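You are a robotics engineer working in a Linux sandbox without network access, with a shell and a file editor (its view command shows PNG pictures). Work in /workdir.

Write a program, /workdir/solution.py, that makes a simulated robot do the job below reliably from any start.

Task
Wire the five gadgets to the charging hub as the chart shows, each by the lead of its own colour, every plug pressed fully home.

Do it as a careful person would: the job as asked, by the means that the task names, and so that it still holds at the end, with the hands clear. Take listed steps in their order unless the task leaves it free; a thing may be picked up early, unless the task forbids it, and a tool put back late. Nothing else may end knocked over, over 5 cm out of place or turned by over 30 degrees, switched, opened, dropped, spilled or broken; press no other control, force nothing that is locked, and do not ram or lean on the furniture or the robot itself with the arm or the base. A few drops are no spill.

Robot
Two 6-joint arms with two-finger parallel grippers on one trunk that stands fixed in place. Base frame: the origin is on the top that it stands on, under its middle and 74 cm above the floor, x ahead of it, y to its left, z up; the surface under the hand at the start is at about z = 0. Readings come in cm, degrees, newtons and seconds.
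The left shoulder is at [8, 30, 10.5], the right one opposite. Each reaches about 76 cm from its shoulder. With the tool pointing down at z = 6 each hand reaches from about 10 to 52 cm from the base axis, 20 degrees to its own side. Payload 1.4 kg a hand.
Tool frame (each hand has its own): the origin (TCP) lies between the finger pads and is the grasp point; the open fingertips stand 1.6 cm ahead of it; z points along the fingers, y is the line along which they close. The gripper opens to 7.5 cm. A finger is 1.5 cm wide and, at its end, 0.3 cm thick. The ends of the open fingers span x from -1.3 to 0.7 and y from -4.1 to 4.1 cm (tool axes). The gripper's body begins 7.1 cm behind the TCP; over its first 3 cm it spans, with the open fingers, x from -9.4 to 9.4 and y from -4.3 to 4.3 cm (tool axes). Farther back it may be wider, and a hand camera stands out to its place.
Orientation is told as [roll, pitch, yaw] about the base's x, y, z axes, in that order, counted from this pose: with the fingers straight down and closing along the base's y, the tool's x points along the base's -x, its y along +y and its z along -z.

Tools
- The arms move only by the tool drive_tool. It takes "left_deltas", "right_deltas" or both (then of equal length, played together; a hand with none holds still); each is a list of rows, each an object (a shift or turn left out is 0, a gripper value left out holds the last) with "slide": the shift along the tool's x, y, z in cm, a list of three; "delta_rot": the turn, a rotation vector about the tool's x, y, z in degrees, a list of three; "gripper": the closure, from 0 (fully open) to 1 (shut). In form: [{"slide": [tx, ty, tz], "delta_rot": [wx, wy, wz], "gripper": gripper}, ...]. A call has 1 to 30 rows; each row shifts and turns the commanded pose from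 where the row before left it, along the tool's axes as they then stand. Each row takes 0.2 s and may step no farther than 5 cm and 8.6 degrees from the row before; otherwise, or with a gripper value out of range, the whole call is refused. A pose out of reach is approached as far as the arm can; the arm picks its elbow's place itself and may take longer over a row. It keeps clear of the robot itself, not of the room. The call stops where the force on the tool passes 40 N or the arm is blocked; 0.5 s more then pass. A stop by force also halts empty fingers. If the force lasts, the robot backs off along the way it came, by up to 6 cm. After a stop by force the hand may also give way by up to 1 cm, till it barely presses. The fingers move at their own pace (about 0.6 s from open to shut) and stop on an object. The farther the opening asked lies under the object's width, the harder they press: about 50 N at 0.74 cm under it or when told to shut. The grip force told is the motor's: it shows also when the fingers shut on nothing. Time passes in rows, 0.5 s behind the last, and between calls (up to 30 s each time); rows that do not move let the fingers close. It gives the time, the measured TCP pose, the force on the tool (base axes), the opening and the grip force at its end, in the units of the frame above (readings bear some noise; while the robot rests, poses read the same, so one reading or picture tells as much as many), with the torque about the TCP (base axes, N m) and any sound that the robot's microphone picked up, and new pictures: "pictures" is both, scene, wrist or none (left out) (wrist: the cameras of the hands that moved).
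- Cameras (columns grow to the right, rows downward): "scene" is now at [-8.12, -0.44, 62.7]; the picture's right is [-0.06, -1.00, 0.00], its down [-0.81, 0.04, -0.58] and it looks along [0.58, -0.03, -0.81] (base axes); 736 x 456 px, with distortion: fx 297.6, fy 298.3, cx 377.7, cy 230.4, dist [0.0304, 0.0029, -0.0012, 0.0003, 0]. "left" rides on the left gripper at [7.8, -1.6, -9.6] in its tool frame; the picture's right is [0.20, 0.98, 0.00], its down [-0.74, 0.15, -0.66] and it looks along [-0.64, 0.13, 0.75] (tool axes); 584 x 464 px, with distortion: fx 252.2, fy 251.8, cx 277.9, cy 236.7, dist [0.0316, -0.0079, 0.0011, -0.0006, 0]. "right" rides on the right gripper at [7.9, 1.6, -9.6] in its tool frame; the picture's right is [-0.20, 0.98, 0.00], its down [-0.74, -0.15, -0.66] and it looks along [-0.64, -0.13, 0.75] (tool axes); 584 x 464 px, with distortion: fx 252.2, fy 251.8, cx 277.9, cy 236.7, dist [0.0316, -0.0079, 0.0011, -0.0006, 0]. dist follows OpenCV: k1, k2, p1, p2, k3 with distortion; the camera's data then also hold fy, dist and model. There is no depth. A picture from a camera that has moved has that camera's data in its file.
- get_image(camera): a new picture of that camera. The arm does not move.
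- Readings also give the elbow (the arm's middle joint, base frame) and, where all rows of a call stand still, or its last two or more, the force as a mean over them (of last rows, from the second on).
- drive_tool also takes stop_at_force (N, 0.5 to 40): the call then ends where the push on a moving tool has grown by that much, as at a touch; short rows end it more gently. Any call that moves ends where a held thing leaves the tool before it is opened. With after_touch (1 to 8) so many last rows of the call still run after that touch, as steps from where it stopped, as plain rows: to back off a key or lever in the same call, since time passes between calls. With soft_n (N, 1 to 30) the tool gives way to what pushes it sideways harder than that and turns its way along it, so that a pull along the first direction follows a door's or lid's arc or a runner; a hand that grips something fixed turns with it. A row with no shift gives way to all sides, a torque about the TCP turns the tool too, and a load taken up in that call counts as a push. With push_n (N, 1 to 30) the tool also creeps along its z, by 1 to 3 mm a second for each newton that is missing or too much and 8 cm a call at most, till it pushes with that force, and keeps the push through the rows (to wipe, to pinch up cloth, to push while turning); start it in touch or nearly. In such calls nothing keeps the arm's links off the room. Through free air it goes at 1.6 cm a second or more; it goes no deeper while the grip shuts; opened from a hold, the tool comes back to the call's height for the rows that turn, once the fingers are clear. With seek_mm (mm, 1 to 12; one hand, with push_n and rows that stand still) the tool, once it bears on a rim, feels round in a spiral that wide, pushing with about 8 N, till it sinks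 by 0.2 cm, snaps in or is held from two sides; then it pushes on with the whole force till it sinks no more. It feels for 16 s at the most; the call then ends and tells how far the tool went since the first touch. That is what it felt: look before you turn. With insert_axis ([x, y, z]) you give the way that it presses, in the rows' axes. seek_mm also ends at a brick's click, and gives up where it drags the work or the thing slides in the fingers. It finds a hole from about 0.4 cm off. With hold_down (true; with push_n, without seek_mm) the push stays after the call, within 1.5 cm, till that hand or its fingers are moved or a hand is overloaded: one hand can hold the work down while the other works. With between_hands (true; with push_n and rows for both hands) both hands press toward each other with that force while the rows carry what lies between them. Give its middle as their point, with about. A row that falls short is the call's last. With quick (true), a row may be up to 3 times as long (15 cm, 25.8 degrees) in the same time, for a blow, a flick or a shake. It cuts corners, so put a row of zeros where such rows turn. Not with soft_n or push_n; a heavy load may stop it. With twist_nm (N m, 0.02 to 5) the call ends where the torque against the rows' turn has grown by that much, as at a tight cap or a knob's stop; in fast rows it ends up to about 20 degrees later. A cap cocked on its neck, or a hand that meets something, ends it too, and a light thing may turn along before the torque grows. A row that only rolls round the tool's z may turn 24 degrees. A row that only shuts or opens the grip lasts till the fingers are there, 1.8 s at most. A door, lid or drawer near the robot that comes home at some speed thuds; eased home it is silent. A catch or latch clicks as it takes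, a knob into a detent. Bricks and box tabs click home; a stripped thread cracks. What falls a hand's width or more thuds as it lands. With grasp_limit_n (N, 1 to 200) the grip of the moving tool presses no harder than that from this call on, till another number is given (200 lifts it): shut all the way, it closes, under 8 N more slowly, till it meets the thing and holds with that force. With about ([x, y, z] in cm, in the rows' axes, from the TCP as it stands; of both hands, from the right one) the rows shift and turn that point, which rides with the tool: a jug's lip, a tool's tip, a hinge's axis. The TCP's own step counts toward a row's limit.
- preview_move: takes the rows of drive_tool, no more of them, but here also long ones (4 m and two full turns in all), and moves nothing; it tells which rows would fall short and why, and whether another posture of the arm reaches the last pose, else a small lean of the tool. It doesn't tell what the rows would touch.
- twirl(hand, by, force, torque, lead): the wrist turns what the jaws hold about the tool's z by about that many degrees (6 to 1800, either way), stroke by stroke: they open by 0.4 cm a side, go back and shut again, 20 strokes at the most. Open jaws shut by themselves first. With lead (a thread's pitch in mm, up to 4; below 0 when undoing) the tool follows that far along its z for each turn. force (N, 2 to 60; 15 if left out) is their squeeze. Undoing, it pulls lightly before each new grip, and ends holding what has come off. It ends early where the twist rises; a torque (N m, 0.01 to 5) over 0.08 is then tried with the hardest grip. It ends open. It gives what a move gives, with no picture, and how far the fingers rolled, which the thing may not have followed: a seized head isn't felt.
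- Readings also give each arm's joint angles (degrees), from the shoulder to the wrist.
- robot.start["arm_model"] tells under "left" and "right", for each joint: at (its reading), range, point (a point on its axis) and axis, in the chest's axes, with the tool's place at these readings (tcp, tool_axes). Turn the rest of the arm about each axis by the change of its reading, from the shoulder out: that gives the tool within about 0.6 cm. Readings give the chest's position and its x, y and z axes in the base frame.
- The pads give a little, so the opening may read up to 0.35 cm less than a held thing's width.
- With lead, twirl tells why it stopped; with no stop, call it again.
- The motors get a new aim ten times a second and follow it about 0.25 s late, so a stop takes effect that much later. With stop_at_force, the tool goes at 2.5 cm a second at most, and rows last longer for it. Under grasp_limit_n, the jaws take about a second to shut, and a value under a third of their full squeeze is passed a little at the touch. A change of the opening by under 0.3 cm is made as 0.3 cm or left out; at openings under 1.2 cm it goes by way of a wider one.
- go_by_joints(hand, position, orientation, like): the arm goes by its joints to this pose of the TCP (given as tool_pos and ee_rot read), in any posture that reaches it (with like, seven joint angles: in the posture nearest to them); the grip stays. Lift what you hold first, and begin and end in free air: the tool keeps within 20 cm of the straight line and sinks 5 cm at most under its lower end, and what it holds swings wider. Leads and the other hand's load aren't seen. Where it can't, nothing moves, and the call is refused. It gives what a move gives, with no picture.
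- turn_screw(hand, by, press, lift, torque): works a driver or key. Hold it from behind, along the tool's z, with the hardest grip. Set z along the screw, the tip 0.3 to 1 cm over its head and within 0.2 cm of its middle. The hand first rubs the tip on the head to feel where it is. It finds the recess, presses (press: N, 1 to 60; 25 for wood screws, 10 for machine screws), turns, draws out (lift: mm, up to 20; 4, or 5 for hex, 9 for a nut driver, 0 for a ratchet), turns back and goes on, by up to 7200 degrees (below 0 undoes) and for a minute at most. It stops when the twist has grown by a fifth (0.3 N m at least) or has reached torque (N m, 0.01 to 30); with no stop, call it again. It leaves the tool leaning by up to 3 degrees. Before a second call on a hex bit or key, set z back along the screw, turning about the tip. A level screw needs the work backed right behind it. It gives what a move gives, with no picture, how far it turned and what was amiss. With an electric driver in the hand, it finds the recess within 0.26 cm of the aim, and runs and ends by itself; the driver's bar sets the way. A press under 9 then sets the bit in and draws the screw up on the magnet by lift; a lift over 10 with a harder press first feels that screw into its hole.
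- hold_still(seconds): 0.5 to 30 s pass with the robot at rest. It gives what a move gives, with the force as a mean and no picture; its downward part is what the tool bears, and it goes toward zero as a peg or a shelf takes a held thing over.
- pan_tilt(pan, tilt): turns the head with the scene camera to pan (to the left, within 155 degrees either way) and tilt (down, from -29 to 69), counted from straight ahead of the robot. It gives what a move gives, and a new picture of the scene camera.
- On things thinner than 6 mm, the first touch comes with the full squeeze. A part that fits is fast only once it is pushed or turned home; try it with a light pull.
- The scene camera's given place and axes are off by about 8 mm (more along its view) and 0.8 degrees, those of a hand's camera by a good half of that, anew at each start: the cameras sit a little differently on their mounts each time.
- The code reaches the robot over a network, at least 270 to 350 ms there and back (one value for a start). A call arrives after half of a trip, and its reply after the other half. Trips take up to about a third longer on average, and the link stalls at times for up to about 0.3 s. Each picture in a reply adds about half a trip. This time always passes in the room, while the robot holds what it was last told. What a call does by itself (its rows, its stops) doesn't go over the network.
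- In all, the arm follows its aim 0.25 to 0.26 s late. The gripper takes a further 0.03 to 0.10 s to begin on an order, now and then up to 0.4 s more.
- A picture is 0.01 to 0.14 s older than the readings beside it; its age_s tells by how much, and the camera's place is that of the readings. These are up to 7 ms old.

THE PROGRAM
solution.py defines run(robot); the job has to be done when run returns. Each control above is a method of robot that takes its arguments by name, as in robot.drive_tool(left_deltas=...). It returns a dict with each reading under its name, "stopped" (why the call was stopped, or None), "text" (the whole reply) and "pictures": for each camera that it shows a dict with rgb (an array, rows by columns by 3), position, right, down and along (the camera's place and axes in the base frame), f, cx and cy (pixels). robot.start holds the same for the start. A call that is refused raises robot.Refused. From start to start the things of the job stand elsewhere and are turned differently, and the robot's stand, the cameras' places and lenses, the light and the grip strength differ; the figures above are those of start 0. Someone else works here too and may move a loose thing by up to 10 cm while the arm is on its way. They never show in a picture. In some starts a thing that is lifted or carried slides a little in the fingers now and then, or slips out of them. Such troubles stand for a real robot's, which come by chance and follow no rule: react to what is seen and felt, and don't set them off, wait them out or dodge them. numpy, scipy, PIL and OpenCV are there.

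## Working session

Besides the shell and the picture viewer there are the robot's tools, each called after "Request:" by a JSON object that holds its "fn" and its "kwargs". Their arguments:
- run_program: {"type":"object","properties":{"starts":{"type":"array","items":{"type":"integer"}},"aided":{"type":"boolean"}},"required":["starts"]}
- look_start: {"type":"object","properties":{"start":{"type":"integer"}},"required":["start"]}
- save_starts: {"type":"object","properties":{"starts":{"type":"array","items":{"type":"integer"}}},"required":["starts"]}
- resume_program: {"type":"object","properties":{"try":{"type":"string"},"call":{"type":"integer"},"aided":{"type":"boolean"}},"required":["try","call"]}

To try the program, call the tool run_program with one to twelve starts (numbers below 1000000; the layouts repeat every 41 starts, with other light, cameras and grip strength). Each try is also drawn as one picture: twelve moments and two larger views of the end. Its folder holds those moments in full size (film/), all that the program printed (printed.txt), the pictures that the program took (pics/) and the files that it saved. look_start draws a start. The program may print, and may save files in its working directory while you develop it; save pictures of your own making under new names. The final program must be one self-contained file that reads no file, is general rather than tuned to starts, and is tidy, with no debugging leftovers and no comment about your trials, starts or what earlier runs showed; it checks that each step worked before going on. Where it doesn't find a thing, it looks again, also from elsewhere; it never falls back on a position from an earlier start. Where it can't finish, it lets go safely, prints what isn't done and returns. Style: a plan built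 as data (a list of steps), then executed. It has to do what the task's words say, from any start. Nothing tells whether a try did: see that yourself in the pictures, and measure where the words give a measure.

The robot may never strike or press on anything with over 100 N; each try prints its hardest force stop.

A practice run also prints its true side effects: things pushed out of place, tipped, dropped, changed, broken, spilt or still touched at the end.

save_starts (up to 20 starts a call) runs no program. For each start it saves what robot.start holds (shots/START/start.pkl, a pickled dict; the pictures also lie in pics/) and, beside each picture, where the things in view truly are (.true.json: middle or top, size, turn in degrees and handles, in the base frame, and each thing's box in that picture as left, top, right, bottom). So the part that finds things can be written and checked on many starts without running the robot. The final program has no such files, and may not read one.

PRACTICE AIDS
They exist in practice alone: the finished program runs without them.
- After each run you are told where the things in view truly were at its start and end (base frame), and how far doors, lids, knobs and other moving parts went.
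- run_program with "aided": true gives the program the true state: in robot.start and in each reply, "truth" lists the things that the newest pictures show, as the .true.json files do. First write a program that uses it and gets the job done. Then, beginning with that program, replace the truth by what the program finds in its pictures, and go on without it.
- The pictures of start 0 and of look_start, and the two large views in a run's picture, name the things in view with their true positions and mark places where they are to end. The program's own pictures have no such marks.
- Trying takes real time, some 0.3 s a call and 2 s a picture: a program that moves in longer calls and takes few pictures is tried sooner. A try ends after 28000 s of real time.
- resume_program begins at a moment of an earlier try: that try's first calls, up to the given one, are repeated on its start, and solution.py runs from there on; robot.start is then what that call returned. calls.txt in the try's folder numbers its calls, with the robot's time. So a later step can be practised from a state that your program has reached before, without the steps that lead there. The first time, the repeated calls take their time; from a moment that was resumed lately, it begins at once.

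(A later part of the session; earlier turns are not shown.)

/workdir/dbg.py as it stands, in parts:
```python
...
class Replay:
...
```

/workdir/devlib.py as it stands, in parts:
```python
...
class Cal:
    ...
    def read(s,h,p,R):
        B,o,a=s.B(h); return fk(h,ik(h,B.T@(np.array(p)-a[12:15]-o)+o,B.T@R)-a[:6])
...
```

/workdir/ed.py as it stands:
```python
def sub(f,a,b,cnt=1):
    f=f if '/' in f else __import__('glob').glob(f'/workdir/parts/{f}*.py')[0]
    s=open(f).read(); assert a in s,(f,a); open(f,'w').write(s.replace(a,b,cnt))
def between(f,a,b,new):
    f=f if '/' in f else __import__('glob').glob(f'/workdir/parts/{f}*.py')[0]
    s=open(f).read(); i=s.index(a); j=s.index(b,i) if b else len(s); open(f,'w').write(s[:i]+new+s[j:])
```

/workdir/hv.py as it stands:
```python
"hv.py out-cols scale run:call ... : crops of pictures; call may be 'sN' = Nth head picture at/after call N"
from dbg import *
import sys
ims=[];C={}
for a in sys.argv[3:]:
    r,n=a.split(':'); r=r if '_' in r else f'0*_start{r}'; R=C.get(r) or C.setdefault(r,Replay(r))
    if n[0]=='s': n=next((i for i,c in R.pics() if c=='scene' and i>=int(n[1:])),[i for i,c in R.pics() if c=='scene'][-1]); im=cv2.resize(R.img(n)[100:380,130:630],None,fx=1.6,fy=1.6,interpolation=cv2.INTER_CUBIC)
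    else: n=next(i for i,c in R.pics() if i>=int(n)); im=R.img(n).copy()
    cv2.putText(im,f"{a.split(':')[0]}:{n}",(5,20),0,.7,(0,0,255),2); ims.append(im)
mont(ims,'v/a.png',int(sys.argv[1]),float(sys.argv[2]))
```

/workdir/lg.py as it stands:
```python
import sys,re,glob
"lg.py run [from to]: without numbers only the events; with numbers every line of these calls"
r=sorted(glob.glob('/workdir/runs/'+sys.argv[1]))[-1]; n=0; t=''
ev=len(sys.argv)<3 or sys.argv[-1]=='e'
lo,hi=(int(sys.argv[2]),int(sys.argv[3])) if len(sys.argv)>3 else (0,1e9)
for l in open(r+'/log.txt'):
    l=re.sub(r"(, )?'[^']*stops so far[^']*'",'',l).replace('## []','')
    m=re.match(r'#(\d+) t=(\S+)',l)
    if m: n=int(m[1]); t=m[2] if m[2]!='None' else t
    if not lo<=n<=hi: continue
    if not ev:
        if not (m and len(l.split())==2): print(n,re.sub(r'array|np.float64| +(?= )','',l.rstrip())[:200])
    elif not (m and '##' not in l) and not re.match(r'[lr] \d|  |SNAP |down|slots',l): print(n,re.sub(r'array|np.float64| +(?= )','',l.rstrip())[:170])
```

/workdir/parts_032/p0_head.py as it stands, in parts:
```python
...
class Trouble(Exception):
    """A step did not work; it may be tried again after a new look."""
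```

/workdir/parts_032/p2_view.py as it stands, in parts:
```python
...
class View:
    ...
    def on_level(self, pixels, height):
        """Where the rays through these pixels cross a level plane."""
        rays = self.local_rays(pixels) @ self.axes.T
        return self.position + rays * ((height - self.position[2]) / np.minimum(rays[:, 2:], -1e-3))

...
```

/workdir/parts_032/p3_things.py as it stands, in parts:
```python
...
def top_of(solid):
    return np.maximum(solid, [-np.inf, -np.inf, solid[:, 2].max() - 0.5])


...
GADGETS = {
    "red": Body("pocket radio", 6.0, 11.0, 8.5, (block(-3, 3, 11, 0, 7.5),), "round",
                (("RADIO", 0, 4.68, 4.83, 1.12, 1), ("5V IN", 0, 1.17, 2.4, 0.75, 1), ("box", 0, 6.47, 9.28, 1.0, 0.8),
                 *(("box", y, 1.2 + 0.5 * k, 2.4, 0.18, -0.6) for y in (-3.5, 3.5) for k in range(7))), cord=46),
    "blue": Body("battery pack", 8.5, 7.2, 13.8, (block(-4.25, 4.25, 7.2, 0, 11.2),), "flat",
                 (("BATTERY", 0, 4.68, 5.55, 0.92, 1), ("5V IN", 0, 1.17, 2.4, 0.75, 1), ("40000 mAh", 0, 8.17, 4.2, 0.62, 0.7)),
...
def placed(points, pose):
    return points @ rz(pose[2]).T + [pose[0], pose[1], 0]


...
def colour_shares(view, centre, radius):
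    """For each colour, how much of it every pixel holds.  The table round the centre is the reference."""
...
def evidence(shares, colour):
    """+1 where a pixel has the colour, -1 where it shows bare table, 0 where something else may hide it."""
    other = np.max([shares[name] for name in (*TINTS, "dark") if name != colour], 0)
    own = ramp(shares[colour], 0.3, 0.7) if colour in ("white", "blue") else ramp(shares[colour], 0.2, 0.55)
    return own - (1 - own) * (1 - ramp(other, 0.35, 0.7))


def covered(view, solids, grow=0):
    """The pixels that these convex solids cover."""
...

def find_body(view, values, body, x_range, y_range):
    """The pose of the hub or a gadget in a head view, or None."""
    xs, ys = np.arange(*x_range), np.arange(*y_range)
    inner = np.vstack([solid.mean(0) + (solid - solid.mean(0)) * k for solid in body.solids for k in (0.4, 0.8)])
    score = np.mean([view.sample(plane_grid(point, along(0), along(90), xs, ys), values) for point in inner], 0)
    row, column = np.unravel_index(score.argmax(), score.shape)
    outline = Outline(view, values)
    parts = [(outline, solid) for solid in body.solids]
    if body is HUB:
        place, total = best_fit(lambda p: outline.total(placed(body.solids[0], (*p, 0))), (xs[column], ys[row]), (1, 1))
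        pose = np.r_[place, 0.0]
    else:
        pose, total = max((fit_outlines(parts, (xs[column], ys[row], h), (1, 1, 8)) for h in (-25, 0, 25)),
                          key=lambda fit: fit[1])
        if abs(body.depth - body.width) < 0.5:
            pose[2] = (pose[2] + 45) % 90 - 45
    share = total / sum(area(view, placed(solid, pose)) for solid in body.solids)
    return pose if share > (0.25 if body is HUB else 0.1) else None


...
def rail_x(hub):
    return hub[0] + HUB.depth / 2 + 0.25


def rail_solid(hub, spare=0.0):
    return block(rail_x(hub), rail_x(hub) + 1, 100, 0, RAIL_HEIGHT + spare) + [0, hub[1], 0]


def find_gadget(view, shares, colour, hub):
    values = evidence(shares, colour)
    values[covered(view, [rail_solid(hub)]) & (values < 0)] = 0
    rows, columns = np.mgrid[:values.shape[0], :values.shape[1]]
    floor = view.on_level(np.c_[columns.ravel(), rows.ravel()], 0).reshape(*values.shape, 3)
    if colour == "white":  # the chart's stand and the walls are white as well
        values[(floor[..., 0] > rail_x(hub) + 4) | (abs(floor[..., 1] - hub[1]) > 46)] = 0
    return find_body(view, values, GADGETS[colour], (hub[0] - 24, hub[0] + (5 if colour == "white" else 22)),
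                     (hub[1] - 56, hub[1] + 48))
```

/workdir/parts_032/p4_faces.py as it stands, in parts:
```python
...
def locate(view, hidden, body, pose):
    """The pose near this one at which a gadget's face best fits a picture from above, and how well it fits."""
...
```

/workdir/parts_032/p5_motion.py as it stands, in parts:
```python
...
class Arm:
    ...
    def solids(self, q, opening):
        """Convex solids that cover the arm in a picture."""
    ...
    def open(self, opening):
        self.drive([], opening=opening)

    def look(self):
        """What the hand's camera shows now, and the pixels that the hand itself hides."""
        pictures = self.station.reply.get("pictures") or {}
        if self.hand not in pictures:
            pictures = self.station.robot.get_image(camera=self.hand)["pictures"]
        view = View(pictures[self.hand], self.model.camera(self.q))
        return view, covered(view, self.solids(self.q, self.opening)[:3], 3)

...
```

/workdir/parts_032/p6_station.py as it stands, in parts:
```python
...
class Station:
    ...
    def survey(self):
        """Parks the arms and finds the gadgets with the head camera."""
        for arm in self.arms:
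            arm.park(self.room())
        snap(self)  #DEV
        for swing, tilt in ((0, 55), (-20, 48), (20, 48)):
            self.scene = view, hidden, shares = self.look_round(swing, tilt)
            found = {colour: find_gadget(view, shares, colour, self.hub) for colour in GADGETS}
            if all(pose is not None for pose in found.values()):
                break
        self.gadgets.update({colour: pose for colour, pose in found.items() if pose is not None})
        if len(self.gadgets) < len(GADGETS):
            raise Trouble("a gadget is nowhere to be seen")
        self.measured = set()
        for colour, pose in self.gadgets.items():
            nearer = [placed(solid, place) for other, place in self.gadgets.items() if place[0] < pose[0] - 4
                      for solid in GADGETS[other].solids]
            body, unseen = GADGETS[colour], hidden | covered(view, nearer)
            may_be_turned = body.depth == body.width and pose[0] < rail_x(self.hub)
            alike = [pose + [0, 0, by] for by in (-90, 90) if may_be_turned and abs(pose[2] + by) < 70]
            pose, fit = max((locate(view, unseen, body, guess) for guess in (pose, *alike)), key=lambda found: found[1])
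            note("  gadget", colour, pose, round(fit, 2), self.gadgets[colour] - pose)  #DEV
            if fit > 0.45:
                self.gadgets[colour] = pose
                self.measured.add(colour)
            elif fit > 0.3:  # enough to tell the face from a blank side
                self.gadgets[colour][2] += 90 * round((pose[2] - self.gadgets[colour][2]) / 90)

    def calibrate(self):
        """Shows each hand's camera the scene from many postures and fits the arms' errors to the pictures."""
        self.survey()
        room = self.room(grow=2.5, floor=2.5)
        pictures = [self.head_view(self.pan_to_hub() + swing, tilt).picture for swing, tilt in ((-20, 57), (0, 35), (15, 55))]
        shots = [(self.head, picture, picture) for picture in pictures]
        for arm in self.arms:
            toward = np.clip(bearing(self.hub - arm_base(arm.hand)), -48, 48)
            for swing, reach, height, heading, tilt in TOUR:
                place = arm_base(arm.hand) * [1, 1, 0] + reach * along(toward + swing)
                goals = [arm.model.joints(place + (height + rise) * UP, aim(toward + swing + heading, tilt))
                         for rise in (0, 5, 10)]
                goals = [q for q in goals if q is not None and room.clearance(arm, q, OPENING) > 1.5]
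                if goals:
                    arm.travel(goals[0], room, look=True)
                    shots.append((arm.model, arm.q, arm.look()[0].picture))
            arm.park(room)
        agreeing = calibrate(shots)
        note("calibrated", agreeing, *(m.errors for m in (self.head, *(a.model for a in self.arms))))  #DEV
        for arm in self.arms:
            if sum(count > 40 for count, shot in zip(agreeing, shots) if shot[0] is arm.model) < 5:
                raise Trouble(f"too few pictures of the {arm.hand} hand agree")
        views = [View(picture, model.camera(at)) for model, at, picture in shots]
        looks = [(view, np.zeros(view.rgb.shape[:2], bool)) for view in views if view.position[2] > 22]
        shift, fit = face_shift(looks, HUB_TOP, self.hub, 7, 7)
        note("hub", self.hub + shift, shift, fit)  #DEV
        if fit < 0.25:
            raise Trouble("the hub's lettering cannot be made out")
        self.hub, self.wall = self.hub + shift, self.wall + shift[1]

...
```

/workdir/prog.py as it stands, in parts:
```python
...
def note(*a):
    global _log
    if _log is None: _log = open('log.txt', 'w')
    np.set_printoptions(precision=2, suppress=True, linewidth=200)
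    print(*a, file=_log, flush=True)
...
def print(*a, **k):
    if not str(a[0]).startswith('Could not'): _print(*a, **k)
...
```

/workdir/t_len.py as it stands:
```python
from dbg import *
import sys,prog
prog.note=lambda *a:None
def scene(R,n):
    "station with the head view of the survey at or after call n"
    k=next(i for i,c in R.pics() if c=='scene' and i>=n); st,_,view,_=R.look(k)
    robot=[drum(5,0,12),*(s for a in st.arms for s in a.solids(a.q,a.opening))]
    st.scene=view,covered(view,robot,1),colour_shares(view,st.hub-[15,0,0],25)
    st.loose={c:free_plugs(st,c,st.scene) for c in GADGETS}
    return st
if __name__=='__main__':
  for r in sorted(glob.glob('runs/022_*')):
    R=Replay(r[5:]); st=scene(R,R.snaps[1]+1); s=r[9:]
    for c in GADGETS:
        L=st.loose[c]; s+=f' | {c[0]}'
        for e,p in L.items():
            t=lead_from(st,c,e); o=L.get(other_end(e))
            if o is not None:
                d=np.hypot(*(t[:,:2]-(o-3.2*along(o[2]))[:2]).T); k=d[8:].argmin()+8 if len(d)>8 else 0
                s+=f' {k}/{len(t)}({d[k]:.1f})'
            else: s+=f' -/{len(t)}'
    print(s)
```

```bash
cd /workdir && sed -n 1,57p parts/p3_things.py | grep -n "class Body" -B2 -A 24; cat > e.py <<'E'
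from ed import *
between('p3','def find_gadget(',None,'''def find_gadget(view, shares, colour, hub):
    """The poses that a gadget's outline in a head view allows, the likeliest first."""
    def beyond(height, x, y):
        rows, columns = np.mgrid[:view.rgb.shape[0], :view.rgb.shape[1]]
        places = view.on_level(np.c_[columns.ravel(), rows.ravel()], height).reshape(*rows.shape, 3)
        return (places[..., 0] > rail_x(hub) + x) | (abs(places[..., 1] - hub[1]) > y)

    body, values = GADGETS[colour], evidence(shares, colour)
    values[covered(view, [rail_solid(hub)]) & (values < 0)] = 0
    looks = [(values, body)]
    if colour == "white":  # the chart's stand and the walls are white as well, and in the shade only the router's top is
        looks = [(np.where(beyond(0, 4, 46), 0, values), body),
                 (np.where(beyond(body.solids[0][:, 2].max(), 0.5, 38), -0.3, 2 * shares["bright white"] - 1),
                  replace(body, solids=(top_of(body.solids[0]),)))]
    ranges = (hub[0] - 24, hub[0] + (5 if colour == "white" else 22)), (hub[1] - 56, hub[1] + 48)
    poses = [pose for look in looks if (pose := find_body(view, *look, *ranges)) is not None]
    return poses + [pose + [0, 0, by] for pose in poses for by in (-90, 90)
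                    if is_squarish(body) and pose[0] < rail_x(hub) and abs(pose[2] + by) < 70]
''')
sub('p3','''        if abs(body.depth - body.width) < 0.5:
''','''        if is_squarish(body):
''')
sub('p3','def find_body(','''def is_squarish(body):
    """Whether its outline hardly tells a body's face from its side."""
    return abs(body.depth - body.width) < 2


def find_body(''')
between('p6','''            found = {colour: find_gadget(''','''    def calibrate(self):''','''            guesses = {colour: find_gadget(view, shares, colour, self.hub) for colour in GADGETS}
            if all(guesses.values()):
                break
        self.gadgets.update({colour: poses[0] for colour, poses in guesses.items() if poses})
        if len(self.gadgets) < len(GADGETS):
            raise Trouble("a gadget is nowhere to be seen")
        self.measured = set()
        for colour, pose in self.gadgets.items():
            nearer = [placed(solid, place) for other, place in self.gadgets.items() if place[0] < pose[0] - 4
                      for solid in GADGETS[other].solids]
            unseen, best = hidden | covered(view, nearer), 0.3  # enough to tell the face from a blank side
            for guess in guesses[colour] or [pose]:
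                exact, fit = locate(view, unseen, GADGETS[colour], guess)
                note("  gadget", colour, exact, round(fit, 2), guess - exact)  #DEV
                if fit > best:
                    self.gadgets[colour], best = exact if fit > 0.45 else guess, fit
                if best > 0.58:
                    break
            if best > 0.45:
                self.measured.add(colour)

''')
E
python3 e.py && python3 build.py dev && cat > t_router.py <<'E'
from t_len import *
import time
for r in sorted(glob.glob('runs/03[02]_*')):
    R=Replay(r[5:]); L=open(r+'/log.txt').read().splitlines(); n=0; F={}
    for l in L:
        if m:=re.match(r'#(\d+)',l): n=int(m[1])
        if m:=re.match(r'  gadget (white|blue) \[(.*?)\] (\S+)',l): F[n,m[1]]=float(m[3])
    first=min(k[0] for k in F if k[0]>30)
    K=[(first,'white')]+[k for k in F if F[k]<.5 and k[0]>30][::4][:5]
    for n,c in K:
        st,_,view,_=R.look(n); sh=colour_shares(view,st.hub-[15,0,0],25); hid=np.zeros(view.rgb.shape[:2],bool)
        G=find_gadget(view,sh,c,st.hub); out=[(g,*locate(view,hid,GADGETS[c],g)) for g in G]; b=max(out,key=lambda o:o[2]) if out else None
        print(r[5:],n,c,F[n,c],'best',b and b[1].round(1),*[f'| {(g-b[1]).round(1)} {f:.2f}' for g,e,f in out],flush=True)
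E
timeout 570 python3 t_router.py
```

```text
24-
25-@dataclass(frozen=True)
26:class Body:
27-    """A thing with sockets.  Its x runs from the face, through its middle, to its back."""
28-    name: str
29-    depth: float
30-    width: float
31-    height: float
32-    solids: tuple  # the parts that have its colour
33-    socket: str
34-    lettering: tuple
35-    socket_ys: tuple = (0.0,)
36-    cord: int = 0  # the length of its lead between the plugs
37-
38-    @property
39-    def face(self):
40-        sockets = tuple((text, y, SOCKET_HEIGHT, *look) for y in self.socket_ys for text, *look in SOCKET_MARKS[self.socket])
41-        return Face((-self.depth / 2, 0, 0), (0, 0, 1), self.width, self.lettering + sockets)
42-
43-
44-@dataclass(frozen=True)
45-class PlugShape:
46-    """A plug.  Its x runs toward the metal tip and is 0 at the front of the handle."""
47-    width: float
48-    height: float
49-    length: float
50-    tip: float
030_start183 43 white 0.71 best [ 42.4 -15.3   6.4] | [ 0.6 -0.1 -2.8] 0.71 | [-0.7 -0.1  1.3] 0.71
030_start183 448 white 0.25 best [ 48.1 -16.6   1.3] | [  0.1  -1.1 -44. ] 0.19 | [-0.3 -0.2 -0.3] 0.61 | [ 0.1 -1.1 46. ] 0.25
030_start183 567 white 0.24 best [ 48.1 -16.6   0.7] | [  0.1  -0.8 -38.1] 0.21 | [-0.5 -0.1  0.3] 0.61 | [ 0.1 -0.8 51.9] 0.24
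030_start183 638 white 0.25 best [ 48.1 -16.6   0.6] | [  0.1  -0.9 -42.9] 0.18 | [-0.4 -0.1 -1.6] 0.59 | [ 0.1 -0.9 47.1] 0.25
030_start183 689 white 0.25 best [ 48.1 -16.6   0.8] | [  0.1  -1.  -43.4] 0.19 | [-0.5 -0.1  0.2] 0.60 | [ 0.1 -1.  46.6] 0.25
030_start183 744 white 0.24 best [ 48.  -16.6   0.5] | [ 0.3 -0.9 44.2] 0.24 | [-0.5 -0.1  0.5] 0.60 | [  0.3  -0.9 -45.8] 0.15
030_start184 43 white 0.7 best [ 43.1 -10.4   3.5] | [ 0.5 -0.2 -7.2] 0.70 | [-0.8 -0.1 -0.1] 0.70
030_start185 41 white 0.7 best [ 47.9 -22.1   0.3] | [ 1.2 -0.4 -4.2] 0.70 | [-0.3 -0.1 -0.6] 0.70
030_start185 172 white 0.19 best [ 48.  -22.1   0.1] | [ 0.2 -0.  43.3] 0.25 | [-0.3 -0.1 -1.5] 0.59 | [  0.2  -0.  -46.7] 0.19
030_start185 242 white 0.23 best [ 48.  -22.1   0.1] | [  0.4  -1.1 -43.4] 0.20 | [-0.2 -0.1 -2.5] 0.59 | [ 0.4 -1.1 46.6] 0.23
030_start185 323 white 0.23 best [ 48.  -22.1   0.3] | [ 0.2 -0.9 44.4] 0.23 | [-0.3 -0.1 -0.7] 0.59 | [  0.2  -0.9 -45.6] 0.18
030_start185 413 white 0.19 best [ 48.  -22.1   0.1] | [  0.3  -0.2 -43.9] 0.19 | [-0.3 -0.1 -1.5] 0.59 | [ 0.3 -0.2 46.1] 0.26
030_start185 492 white 0.24 best [ 48.  -22.1   0. ] | [  0.5  -1.  -44.1] 0.21 | [-0.3 -0.1 -1.2] 0.59 | [ 0.5 -1.  45.9] 0.24
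030_start186 43 white 0.74 best [47.5  8.8 -4.4] | [ 0.6  0.1 -0.7] 0.74 | [-2.  -0.1  3.5] 0.74
030_start189 43 white 0.68 best [39.1 -0.6 -1.8] | [ 0.9 -0.1 -2.6] 0.68 | [-0.1 -0.1  0.8] 0.67
030_start192 43 white 0.73 best [43.5 29.  11.3] | [0.4 0.3 1.4] 0.73 | [-0.7 -0.4  2.7] 0.73
030_start194 43 white 0.74 best [39.5 -8.4 -0.5] | [ 0.5 -0.   0.5] 0.74 | [-0.3 -0.   0.6] 0.74
030_start197 43 white 0.66 best [ 38.8   7.4 -21.5] | [1.1 0.  2.6] 0.66 | [-0.2 -0.2  3.7] 0.66
030_start200 43 white 0.7 best [ 44.6 -11.7  11.7] | [ 0.5 -0.4 -2.7] 0.70 | [-0.7 -0.2 -1.2] 0.70
030_start200 208 white 0.25 best [ 48.3 -11.6   2.4] | [ -0.2  -1.2 -45.1] 0.22 | [-0.7 -0.2 -4.5] 0.59 | [-0.2 -1.2 44.9] 0.25
030_start200 280 white 0.26 best [ 48.3 -11.6   2.5] | [-0.3 -1.2 41.7] 0.26 | [-0.7 -0.2 -4.7] 0.60 | [ -0.3  -1.2 -48.3] 0.23
030_start200 349 white 0.25 best [ 48.3 -11.6   2.6] | [-0.3 -1.2 41.6] 0.25 | [-0.7 -0.2 -5. ] 0.60 | [ -0.3  -1.2 -48.4] 0.23
030_start200 413 white 0.26 best [ 48.3 -11.5   3.1] | [-0.3 -1.2 41.1] 0.26 | [-0.7 -0.2 -5.4] 0.60 | [ -0.3  -1.2 -48.9] 0.23
030_start200 545 white 0.26 best [ 48.3 -11.6   2.3] | [-0.3 -1.1 41.9] 0.26 | [-0.7 -0.2 -4.5] 0.60 | [ -0.3  -1.1 -48.1] 0.22
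030_start201 43 white 0.7 best [42.9  9.8 -8.5] | [0.5 0.1 2.1] 0.70 | [-0.7 -0.2  5.1] 0.70
030_start221 40 white 0.69 best [ 45.4 -22.6 -13.8] | [ 1.3 -0.6 -2. ] 0.69 | [-0.   0.   1.1] 0.69
030_start221 150 white 0.3 best [ 48.2 -22.6   0.2] | [ 0.3 -1.7 44. ] 0.30 | [-0.3 -0.1 -2.8] 0.61 | [  0.3  -1.7 -46. ] 0.21
030_start221 237 white 0.3 best [ 48.2 -22.6   0.2] | [  0.   -1.2 -41.8] 0.21 | [-0.4 -0.1 -3.8] 0.62 | [ 0.  -1.2 48.2] 0.30
030_start221 328 white 0.29 best [ 48.2 -22.6   0.4] | [  0.   -1.4 -42.3] 0.20 | [-0.5 -0.1 -3.3] 0.61 | [ 0.  -1.4 47.7] 0.29
030_start221 391 white 0.3 best [ 48.1 -22.6   0.5] | [  0.1  -1.3 -41.6] 0.20 | [-0.3 -0.2 -2.1] 0.60 | [ 0.1 -1.3 48.4] 0.30
030_start221 430 white 0.3 best [ 48.1 -22.6   0. ] | [  0.   -1.3 -40.9] 0.22 | [-0.4 -0.1 -3.8] 0.61 | [ 0.  -1.3 49.1] 0.30
030_start222 41 white 0.73 best [ 48.2 -22.1   0.5] | [ 1.1 -0.3  2.7] 0.73 | [-0.1 -0.2 -1.8] 0.73
030_start222 478 white 0.18 best [ 48.3 -22.2  -0.1] | [  0.1  -0.2 -40.3] 0.18 | [-0.1 -0.1 -1.4] 0.64 | [ 0.1 -0.2 49.7] 0.28
030_start222 540 white 0.18 best [ 48.3 -22.2  -0.3] | [  0.1  -0.  -44.4] 0.18 | [-0.  -0.1 -1.9] 0.64 | [ 0.1 -0.  45.6] 0.27
030_start222 621 white 0.21 best [ 48.3 -22.2   0.2] | [  0.3  -1.  -42.3] 0.17 | [-0.1 -0.1 -0.9] 0.63 | [ 0.3 -1.  47.7] 0.21
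032_start206 43 white 0.71 best [47.5 27.3 -1.7] | [0.4 0.8 3.8] 0.71 | [-0.6  0.1 -0.8] 0.71
032_start208 43 white 0.75 best [ 44.2 -11.9 -16.4] | [ 0.3 -0.2 -2.5] 0.75 | [-1.1  0.2 -2.2] 0.75
032_start208 350 white 0.27 best [ 48.3 -11.9   0.5] | [ -0.3  -1.  -41.8] 0.24 | [-0.9 -0.  -1.1] 0.66 | [-0.3 -1.  48.2] 0.27
032_start211 43 white 0.71 best [ 37.3   4.2 -17.9] | [ 0.6 -0.   4.3] 0.71 | [-0.8 -0.   4.5] 0.72
032_start217 43 white 0.74 best [41.9 28.7 13.2] | [ 0.4  0.2 -1.8] 0.74 | [-3.4 -1.4  6.2] 0.27
032_start224 43 white 0.72 best [ 42.4 -15.3   7.1] | [ 0.5 -0.1  0.7] 0.72 | [-0.5 -0.2 -1.4] 0.72
032_start224 382 white 0.29 best [ 48.1 -16.7   0.6] | [-0.  -1.3 42.7] 0.29 | [-0.5 -0.1 -0.6] 0.65 | [ -0.   -1.3 -47.3] 0.20
032_start224 500 white 0.41 best [ 48.1 -16.7   0.3] | [-0.1 -0.9 30.3] 0.41 | [-0.5 -0.1 -0.4] 0.66 | [ -0.1  -0.9 -59.7] 0.21
032_start228 43 white 0.62 best [ 43.2 -10.9  21.9] | [ 0.5 -0.4 -4.5] 0.62 | [-0.8 -0.3 -3.3] 0.63
032_start228 112 white 0.15 best [ 43.2 -10.9  21.6] | [ 1.3 -0.2 -0.4] 0.63 | [-0.7 -0.3 -1.9] 0.63 | [  1.3  -0.2 -90.4] 0.15
032_start235 43 white 0.78 best [39.7 -8.3  0.2] | [0.7 0.  2.8] 0.78 | [-0.6 -0.  -1.5] 0.78
032_start237 43 white 0.69 best [ 47.1 -12.7  -8. ] | [ 0.5 -0.1  2.8] 0.69 | [-0.4  0.  -3.1] 0.69
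032_start237 422 white 0.27 best [ 48.2 -12.5   1.1] | [  0.1  -0.6 -41.8] 0.22 | [-0.5 -0.1  0.2] 0.66 | [ 0.1 -0.6 48.2] 0.27
032_start237 481 white 0.46 best [ 50.1 -15.9  44.6] | [ -2.    1.2 -80.6] 0.20 | [ -4.3   2.9 -45.4] 0.20 | [-2.   1.2  9.4] 0.26
032_start237 513 white 0.14 best [ 47.7 -15.5  -7.4] | [-0.2  2.5 -2.6] 0.14 | [-0.6  2.5  8.4] 0.18
032_start237 530 white 0.14 best [ 47.6 -15.4  -6.7] | [-0.1  2.2 -2.3] 0.14 | [-0.5  2.4  7.3] 0.15
032_start237 571 white 0.16 best [ 47.  -14.8   4.5] | [  0.4   1.5 -13.2] 0.16 | [ 0.1  1.8 -4.1] 0.17
032_start240 41 white 0.15 best [ 42.8 -20.4  -7.7] | [ 4.3 -1.7  2.1] 0.15 | [-0.  -0.  -0.6] 0.72
032_start240 41 white 0.15 best [ 42.8 -20.4  -7.7] | [ 4.3 -1.7  2.1] 0.15 | [-0.  -0.  -0.6] 0.72
032_start240 103 white 0.23 best [ 46.5 -21.2  18.8] | [ 1.7 -0.5  0.5] 0.70 | [-0.2 -0.3 -2. ] 0.70
032_start240 171 white 0.23 best [ 46.5 -21.2  18.8] | [ 1.7 -0.6 -0.3] 0.69 | [-0.9  0.  -0. ] 0.69
032_start240 236 white 0.21 best [ 46.5 -21.2  18.6] | [ 1.6 -0.4  1.5] 0.68 | [-0.2 -0.3 -1.3] 0.68 | [  1.6  -0.4 -88.5] 0.21
032_start240 241 white 0.22 best [ 46.5 -21.2  18.7] | [ 1.8 -0.6 -0.8] 0.69 | [-0.9 -0.  -0.5] 0.69
032_start245 43 white 0.7 best [42.4 -9.7 -2.2] | [ 0.3 -0.   0.2] 0.70 | [-3.2  0.2 -3.6] 0.26
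032_start262 40 white 0.72 best [ 45.4 -22.6 -12.9] | [ 0.8 -0.4 -2.7] 0.72 | [-0.2  0.   1. ] 0.72
032_start262 147 white 0.27 best [ 48.1 -22.5   1. ] | [  0.   -1.3 -43.8] 0.23 | [-0.7 -0.2 -3.1] 0.64 | [ 0.  -1.3 46.2] 0.27
032_start262 251 white 0.28 best [ 48.1 -22.6   0.6] | [  0.   -1.3 -43.6] 0.22 | [-0.5 -0.1 -1.5] 0.64 | [ 0.  -1.3 46.4] 0.28
032_start262 381 white 0.3 best [ 48.1 -22.6   0.7] | [  0.   -1.3 -43.8] 0.22 | [-0.5 -0.2 -1.6] 0.65 | [ 0.  -1.3 46.2] 0.30
032_start263 41 white 0.69 best [ 48.2 -22.2   0.1] | [ 0.6 -0.2 -0.3] 0.69 | [-0.2 -0.1 -1.3] 0.70
```

```bash
cd /workdir && cat > e.py <<'E'
from ed import *
between('p3','''        looks = [(np.where(beyond(0, 4, 46)''','''    ranges = (hub''','''        top = top_of(body.solids[0])
        looks = [(np.where(beyond(top[0, 2], 0.8, 38), -0.3, 2 * shares["bright white"] - 1), replace(body, solids=(top,))),
                 (np.where(beyond(0, 4, 46), 0, values), body)]
''')
E
python3 e.py; python3 lg.py 032_start224 126 145 | grep -v "plugs [rbwy]\|  gadget" | cut -c1-150; grep -h "cord held" runs/032_*/log.txt | awk '{printf "%s/%d ", $3, $4}'; echo;  python3 lg.py 032_start224 166 187 | grep -v "^[0-9]* [lr] \|#" | cut -c1-120; python3 hv.py 3 0.8 032_start224:128 032_start224:s140 032_start224:s160
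```

```text
126 #126 t=319.8 pan_tilt scene
126  plugs green [([34.5, -5.0, 111.2], 1.0, 2.01), ([38.5, -3.4, 111.2], 1.0, 1.66)]
126 STATE green [ 38.49 -3.42 111.21] False 0.1 True False [ 34.46 -5.03 111.22]
126 LAY green gadget [ 34.48 -31.07 195.21] right 20 {'gadget': ([ 35.77, -30.14, 70.45]), 'hub': ([ 31.67, -28.73, 70.46])} 12.597960208998916
127 r 10 [ 32.44 -29.61 30.58] [-0.2 0.4 0.6 0.4 -0.1 -0.3] [ 0.5 -0.7 -0.6] 5.18
128 #128 t=332.1 right
128 r 7 [ 34.12 -31.3 8.26] [-0.3 0.6 0.8 -0.6 -0.2 -0.3] [-0.5 0.7 1.6] 2.0
128 cord [ 0.03 -0.1 0. ] 0.1 0.0 1.0 0.94
129 r 3 [ 33.8 -31.27 3.25] [-0.1 0.6 0.6 -0.7 0.1 0.1] [ 0.2 -0.5 0.2] 2.0
130 r 1 [ 33.86 -31.33 3.3 ] [-0.3 -0.1 -0.1 -0.4 -0.2 0. ] [-0.7 0.4 0.2] 2.0
131 r 5 [ 33.87 -31.31 1.79] [ 0. 1.2 1.1 -1.7 0.3 0.1] [-1.5 -0.2 9.2] 1.97
131 down [-0.02 0.03 0.05] [-1.5 -0.2 9.2]
132 r 1 [ 34. -31.28 1.74] [ 0. 1.1 1. -1.2 0.4 0.1] [-2.1 -0.2 6.9] 0.03
132 width 0.03 0.4
133 r 3 [ 33.75 -31.31 2.63] [-0.1 -0.5 -0.7 0.4 0.4 -0.1] [ 0.1 0.4 -2. ] 0.0
133 cord held 0.0 43.8
133  raise the fingers have not closed on the green cord alone
133 TROUBLE the fingers have not closed on the green cord alone
134 r 2 [ 33.81 -31.37 1.8 ] [-0. 0.9 0.4 -0.4 0.1 -0.1] [-1.4 -0.2 5.2] 0.0
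135 r 1 [ 33.8 -31.25 1.76] [-0. 0.8 0.4 -0.4 0.5 -0.1] [-0.5 1.3 2.1] 1.59
136 r 5 [ 33.66 -31.29 8.61] [-0.1 -0.7 -0.7 0.2 0.1 0. ] [-0.7 0.6 -1.6] 1.59
136 STEP plug the green lead into the mosquito trap
137 r 6 [ 32.52 -29.83 29.51] [ 0.6 -0.1 -1. 0.5 0.6 0.5] [-0.5 -1.3 -1.4] 1.59
138 #138 t=347.8 go_by_joints
139 r 10 [ 27.39 -29.5 60.04] [-0.1 -0.5 0.1 -1.8 -0.1 0.3] [-0.2 1.5 -2.5] 1.59
139 SNAP 139
140 #140 t=352.1 pan_tilt scene
140  plugs green []
140  raise no hand can get at the green plug for the gadget
140 TROUBLE no hand can get at the green plug for the gadget
140 STEP plug the green lead into the mosquito trap
140 SNAP 140
141 #141 t=358.8 pan_tilt scene
141  plugs green []
141  raise no hand can get at the green plug for the gadget
141 TROUBLE no hand can get at the green plug for the gadget
141 STEP plug the green lead into the mosquito trap
141 SNAP 141
142 #142 t=365.5 pan_tilt scene
142  plugs green []
142  raise no hand can get at the green plug for the gadget
142 TROUBLE no hand can get at the green plug for the gadget
142 STEP plug the blue lead into the battery pack
142 SNAP 142
143 #143 t=372.2 pan_tilt scene
143  plugs green []
143 STATE blue [34.99 28.01 72.73] True 0.1 False True [30.68 29.39 77.21]
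143 LAY blue gadget [ 27.56 11.23 168.73] right 0 {'gadget': ([30.66, 4.34, 59.53]), 'hub': ([26.78, 6.67, 64. ])} 3.4569768909662173
144 #144 t=381.7 ## ['heard: thud, thud']
144 r 10 [ 32.45 -29.81 30.65] [0.5 0.4 0.7 0.4 0.4 0.1] [-0.3 1.2 -0.4] 1.59
145 #145 t=387.6 right
145 r 25 [27.72 11.05 8.1 ] [ 0.3 0.6 -0.3 -0.2 0.4 -0.4] [-2. -5.2 -0.7] 2.0
145 cord [0.06 0.29 0. ] -0.3 0.0 1.0 0.45
0.26/10 0.26/20 0.23/21 0.3/12 0.26/18 0.3/13 0.3/12 0.28/15 0.0/32 0.18/27 0.3/13 0.28/15 0.21/25 0.23/23 0.29/14 0.29/11 0.29/11 0.24/22 0.29/11 0.24/21 0.27/14 0.1/57 0.31/12 0.0/43 0.3/9 0.27/12 0.27/13 0.0/0 0.22/22 0.3/10 0.3/8 0.27/12 0.27/12 0.3/7 0.29/15 0.27/14 0.29/10 0.32/8 0.29/14 0.23/28 0.22/29 0.27/15 0.27/14 0.3/7 0.26/13 0.3/10 0.26/16 0.26/19 0.26/20 0.26/20 0.27/12 0.31/10 0.29/13 0.28/15 0.28/11 0.28/14 0.22/25 0.17/26 0.25/22 0.31/7 0.2/29 0.24/18 0.27/14 0.18/16 0.29/12 0.27/19 0.22/31 0.3/8 0.26/23 
166 face [ 0.42 -0.02 0.2 ] 0.74 [-5.76 -0.04 5.44]
167 held [-0.04 0.36] 0.73 0.83
168 face [ 0.1 -0. 0.29] 0.54 [-1.54 0.04 -0.02]
171 face [ 0.04 -0.21 0.36] 0.6 [-0.14 -0.03 0.64]
171 touch [-0.14 -0.03 0.64] [-3.3 -2.8 -0.5]
172 spiral [0. 0.] [0. 0.] [ 0. -0.1 -0.3] [-2.9 -4.3 -1.4]
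173 spiral [0. 0.] [-0.08 -0.24] [-0. 0.05 0.15] [-2.9 0.1 -0.4]
174 spiral [ 0. -0.3] [-0.04 -0.12] [-0.05 0.01 -0.55] [-2. 0.1 -0.5]
175 spiral [0. 0.3] [-0.04 -0.32] [-0.06 0.07 0.47] [-4.4 -1.5 0.2]
176 spiral [0.3 0. ] [ 0.02 -0.19] [-0.05 0.24 -0.07] [-4.2 -3.3 -1.4]
177 spiral [-0.3 0. ] [-0.02 -0.25] [-0.01 -0.27 0.06] [-4. -3.9 -1.6]
178 spiral [ 0. -0.6] [-0. -0.2] [-0. -0.06 -0.75] [-3.7 -2.1 -1. ]
179 spiral [0. 0.6] [-0.05 -0.32] [-0.07 0.05 0.68] [-4.2 -4. -2.8]
180 spiral [0. 0.] [-0.01 -0.26] [ 0. -0.03 0.05] [-4.3 -5.5 -1.7]
181 press 11 [ 0.23 -0.34 -0. ] [-11.4 -2.6 -3. ] False
182 press 17 [ 0.48 -0.69 0.1 ] [-19.3 -2.7 -1.7] False
183 press 28 [ 0.85 -1.18 0.23] [-28.2 -2.5 -1.4] False
184 press 28 [ 0.82 -1.17 0.19] [-28.7 -5.6 -1.1] False
185 eased [-0.05 0.07 -0. ] [-3.2 -1.9 -1.3]
187  raise the blue plug does not go into the battery pack
187 TROUBLE the blue plug does not go into the battery pack
```

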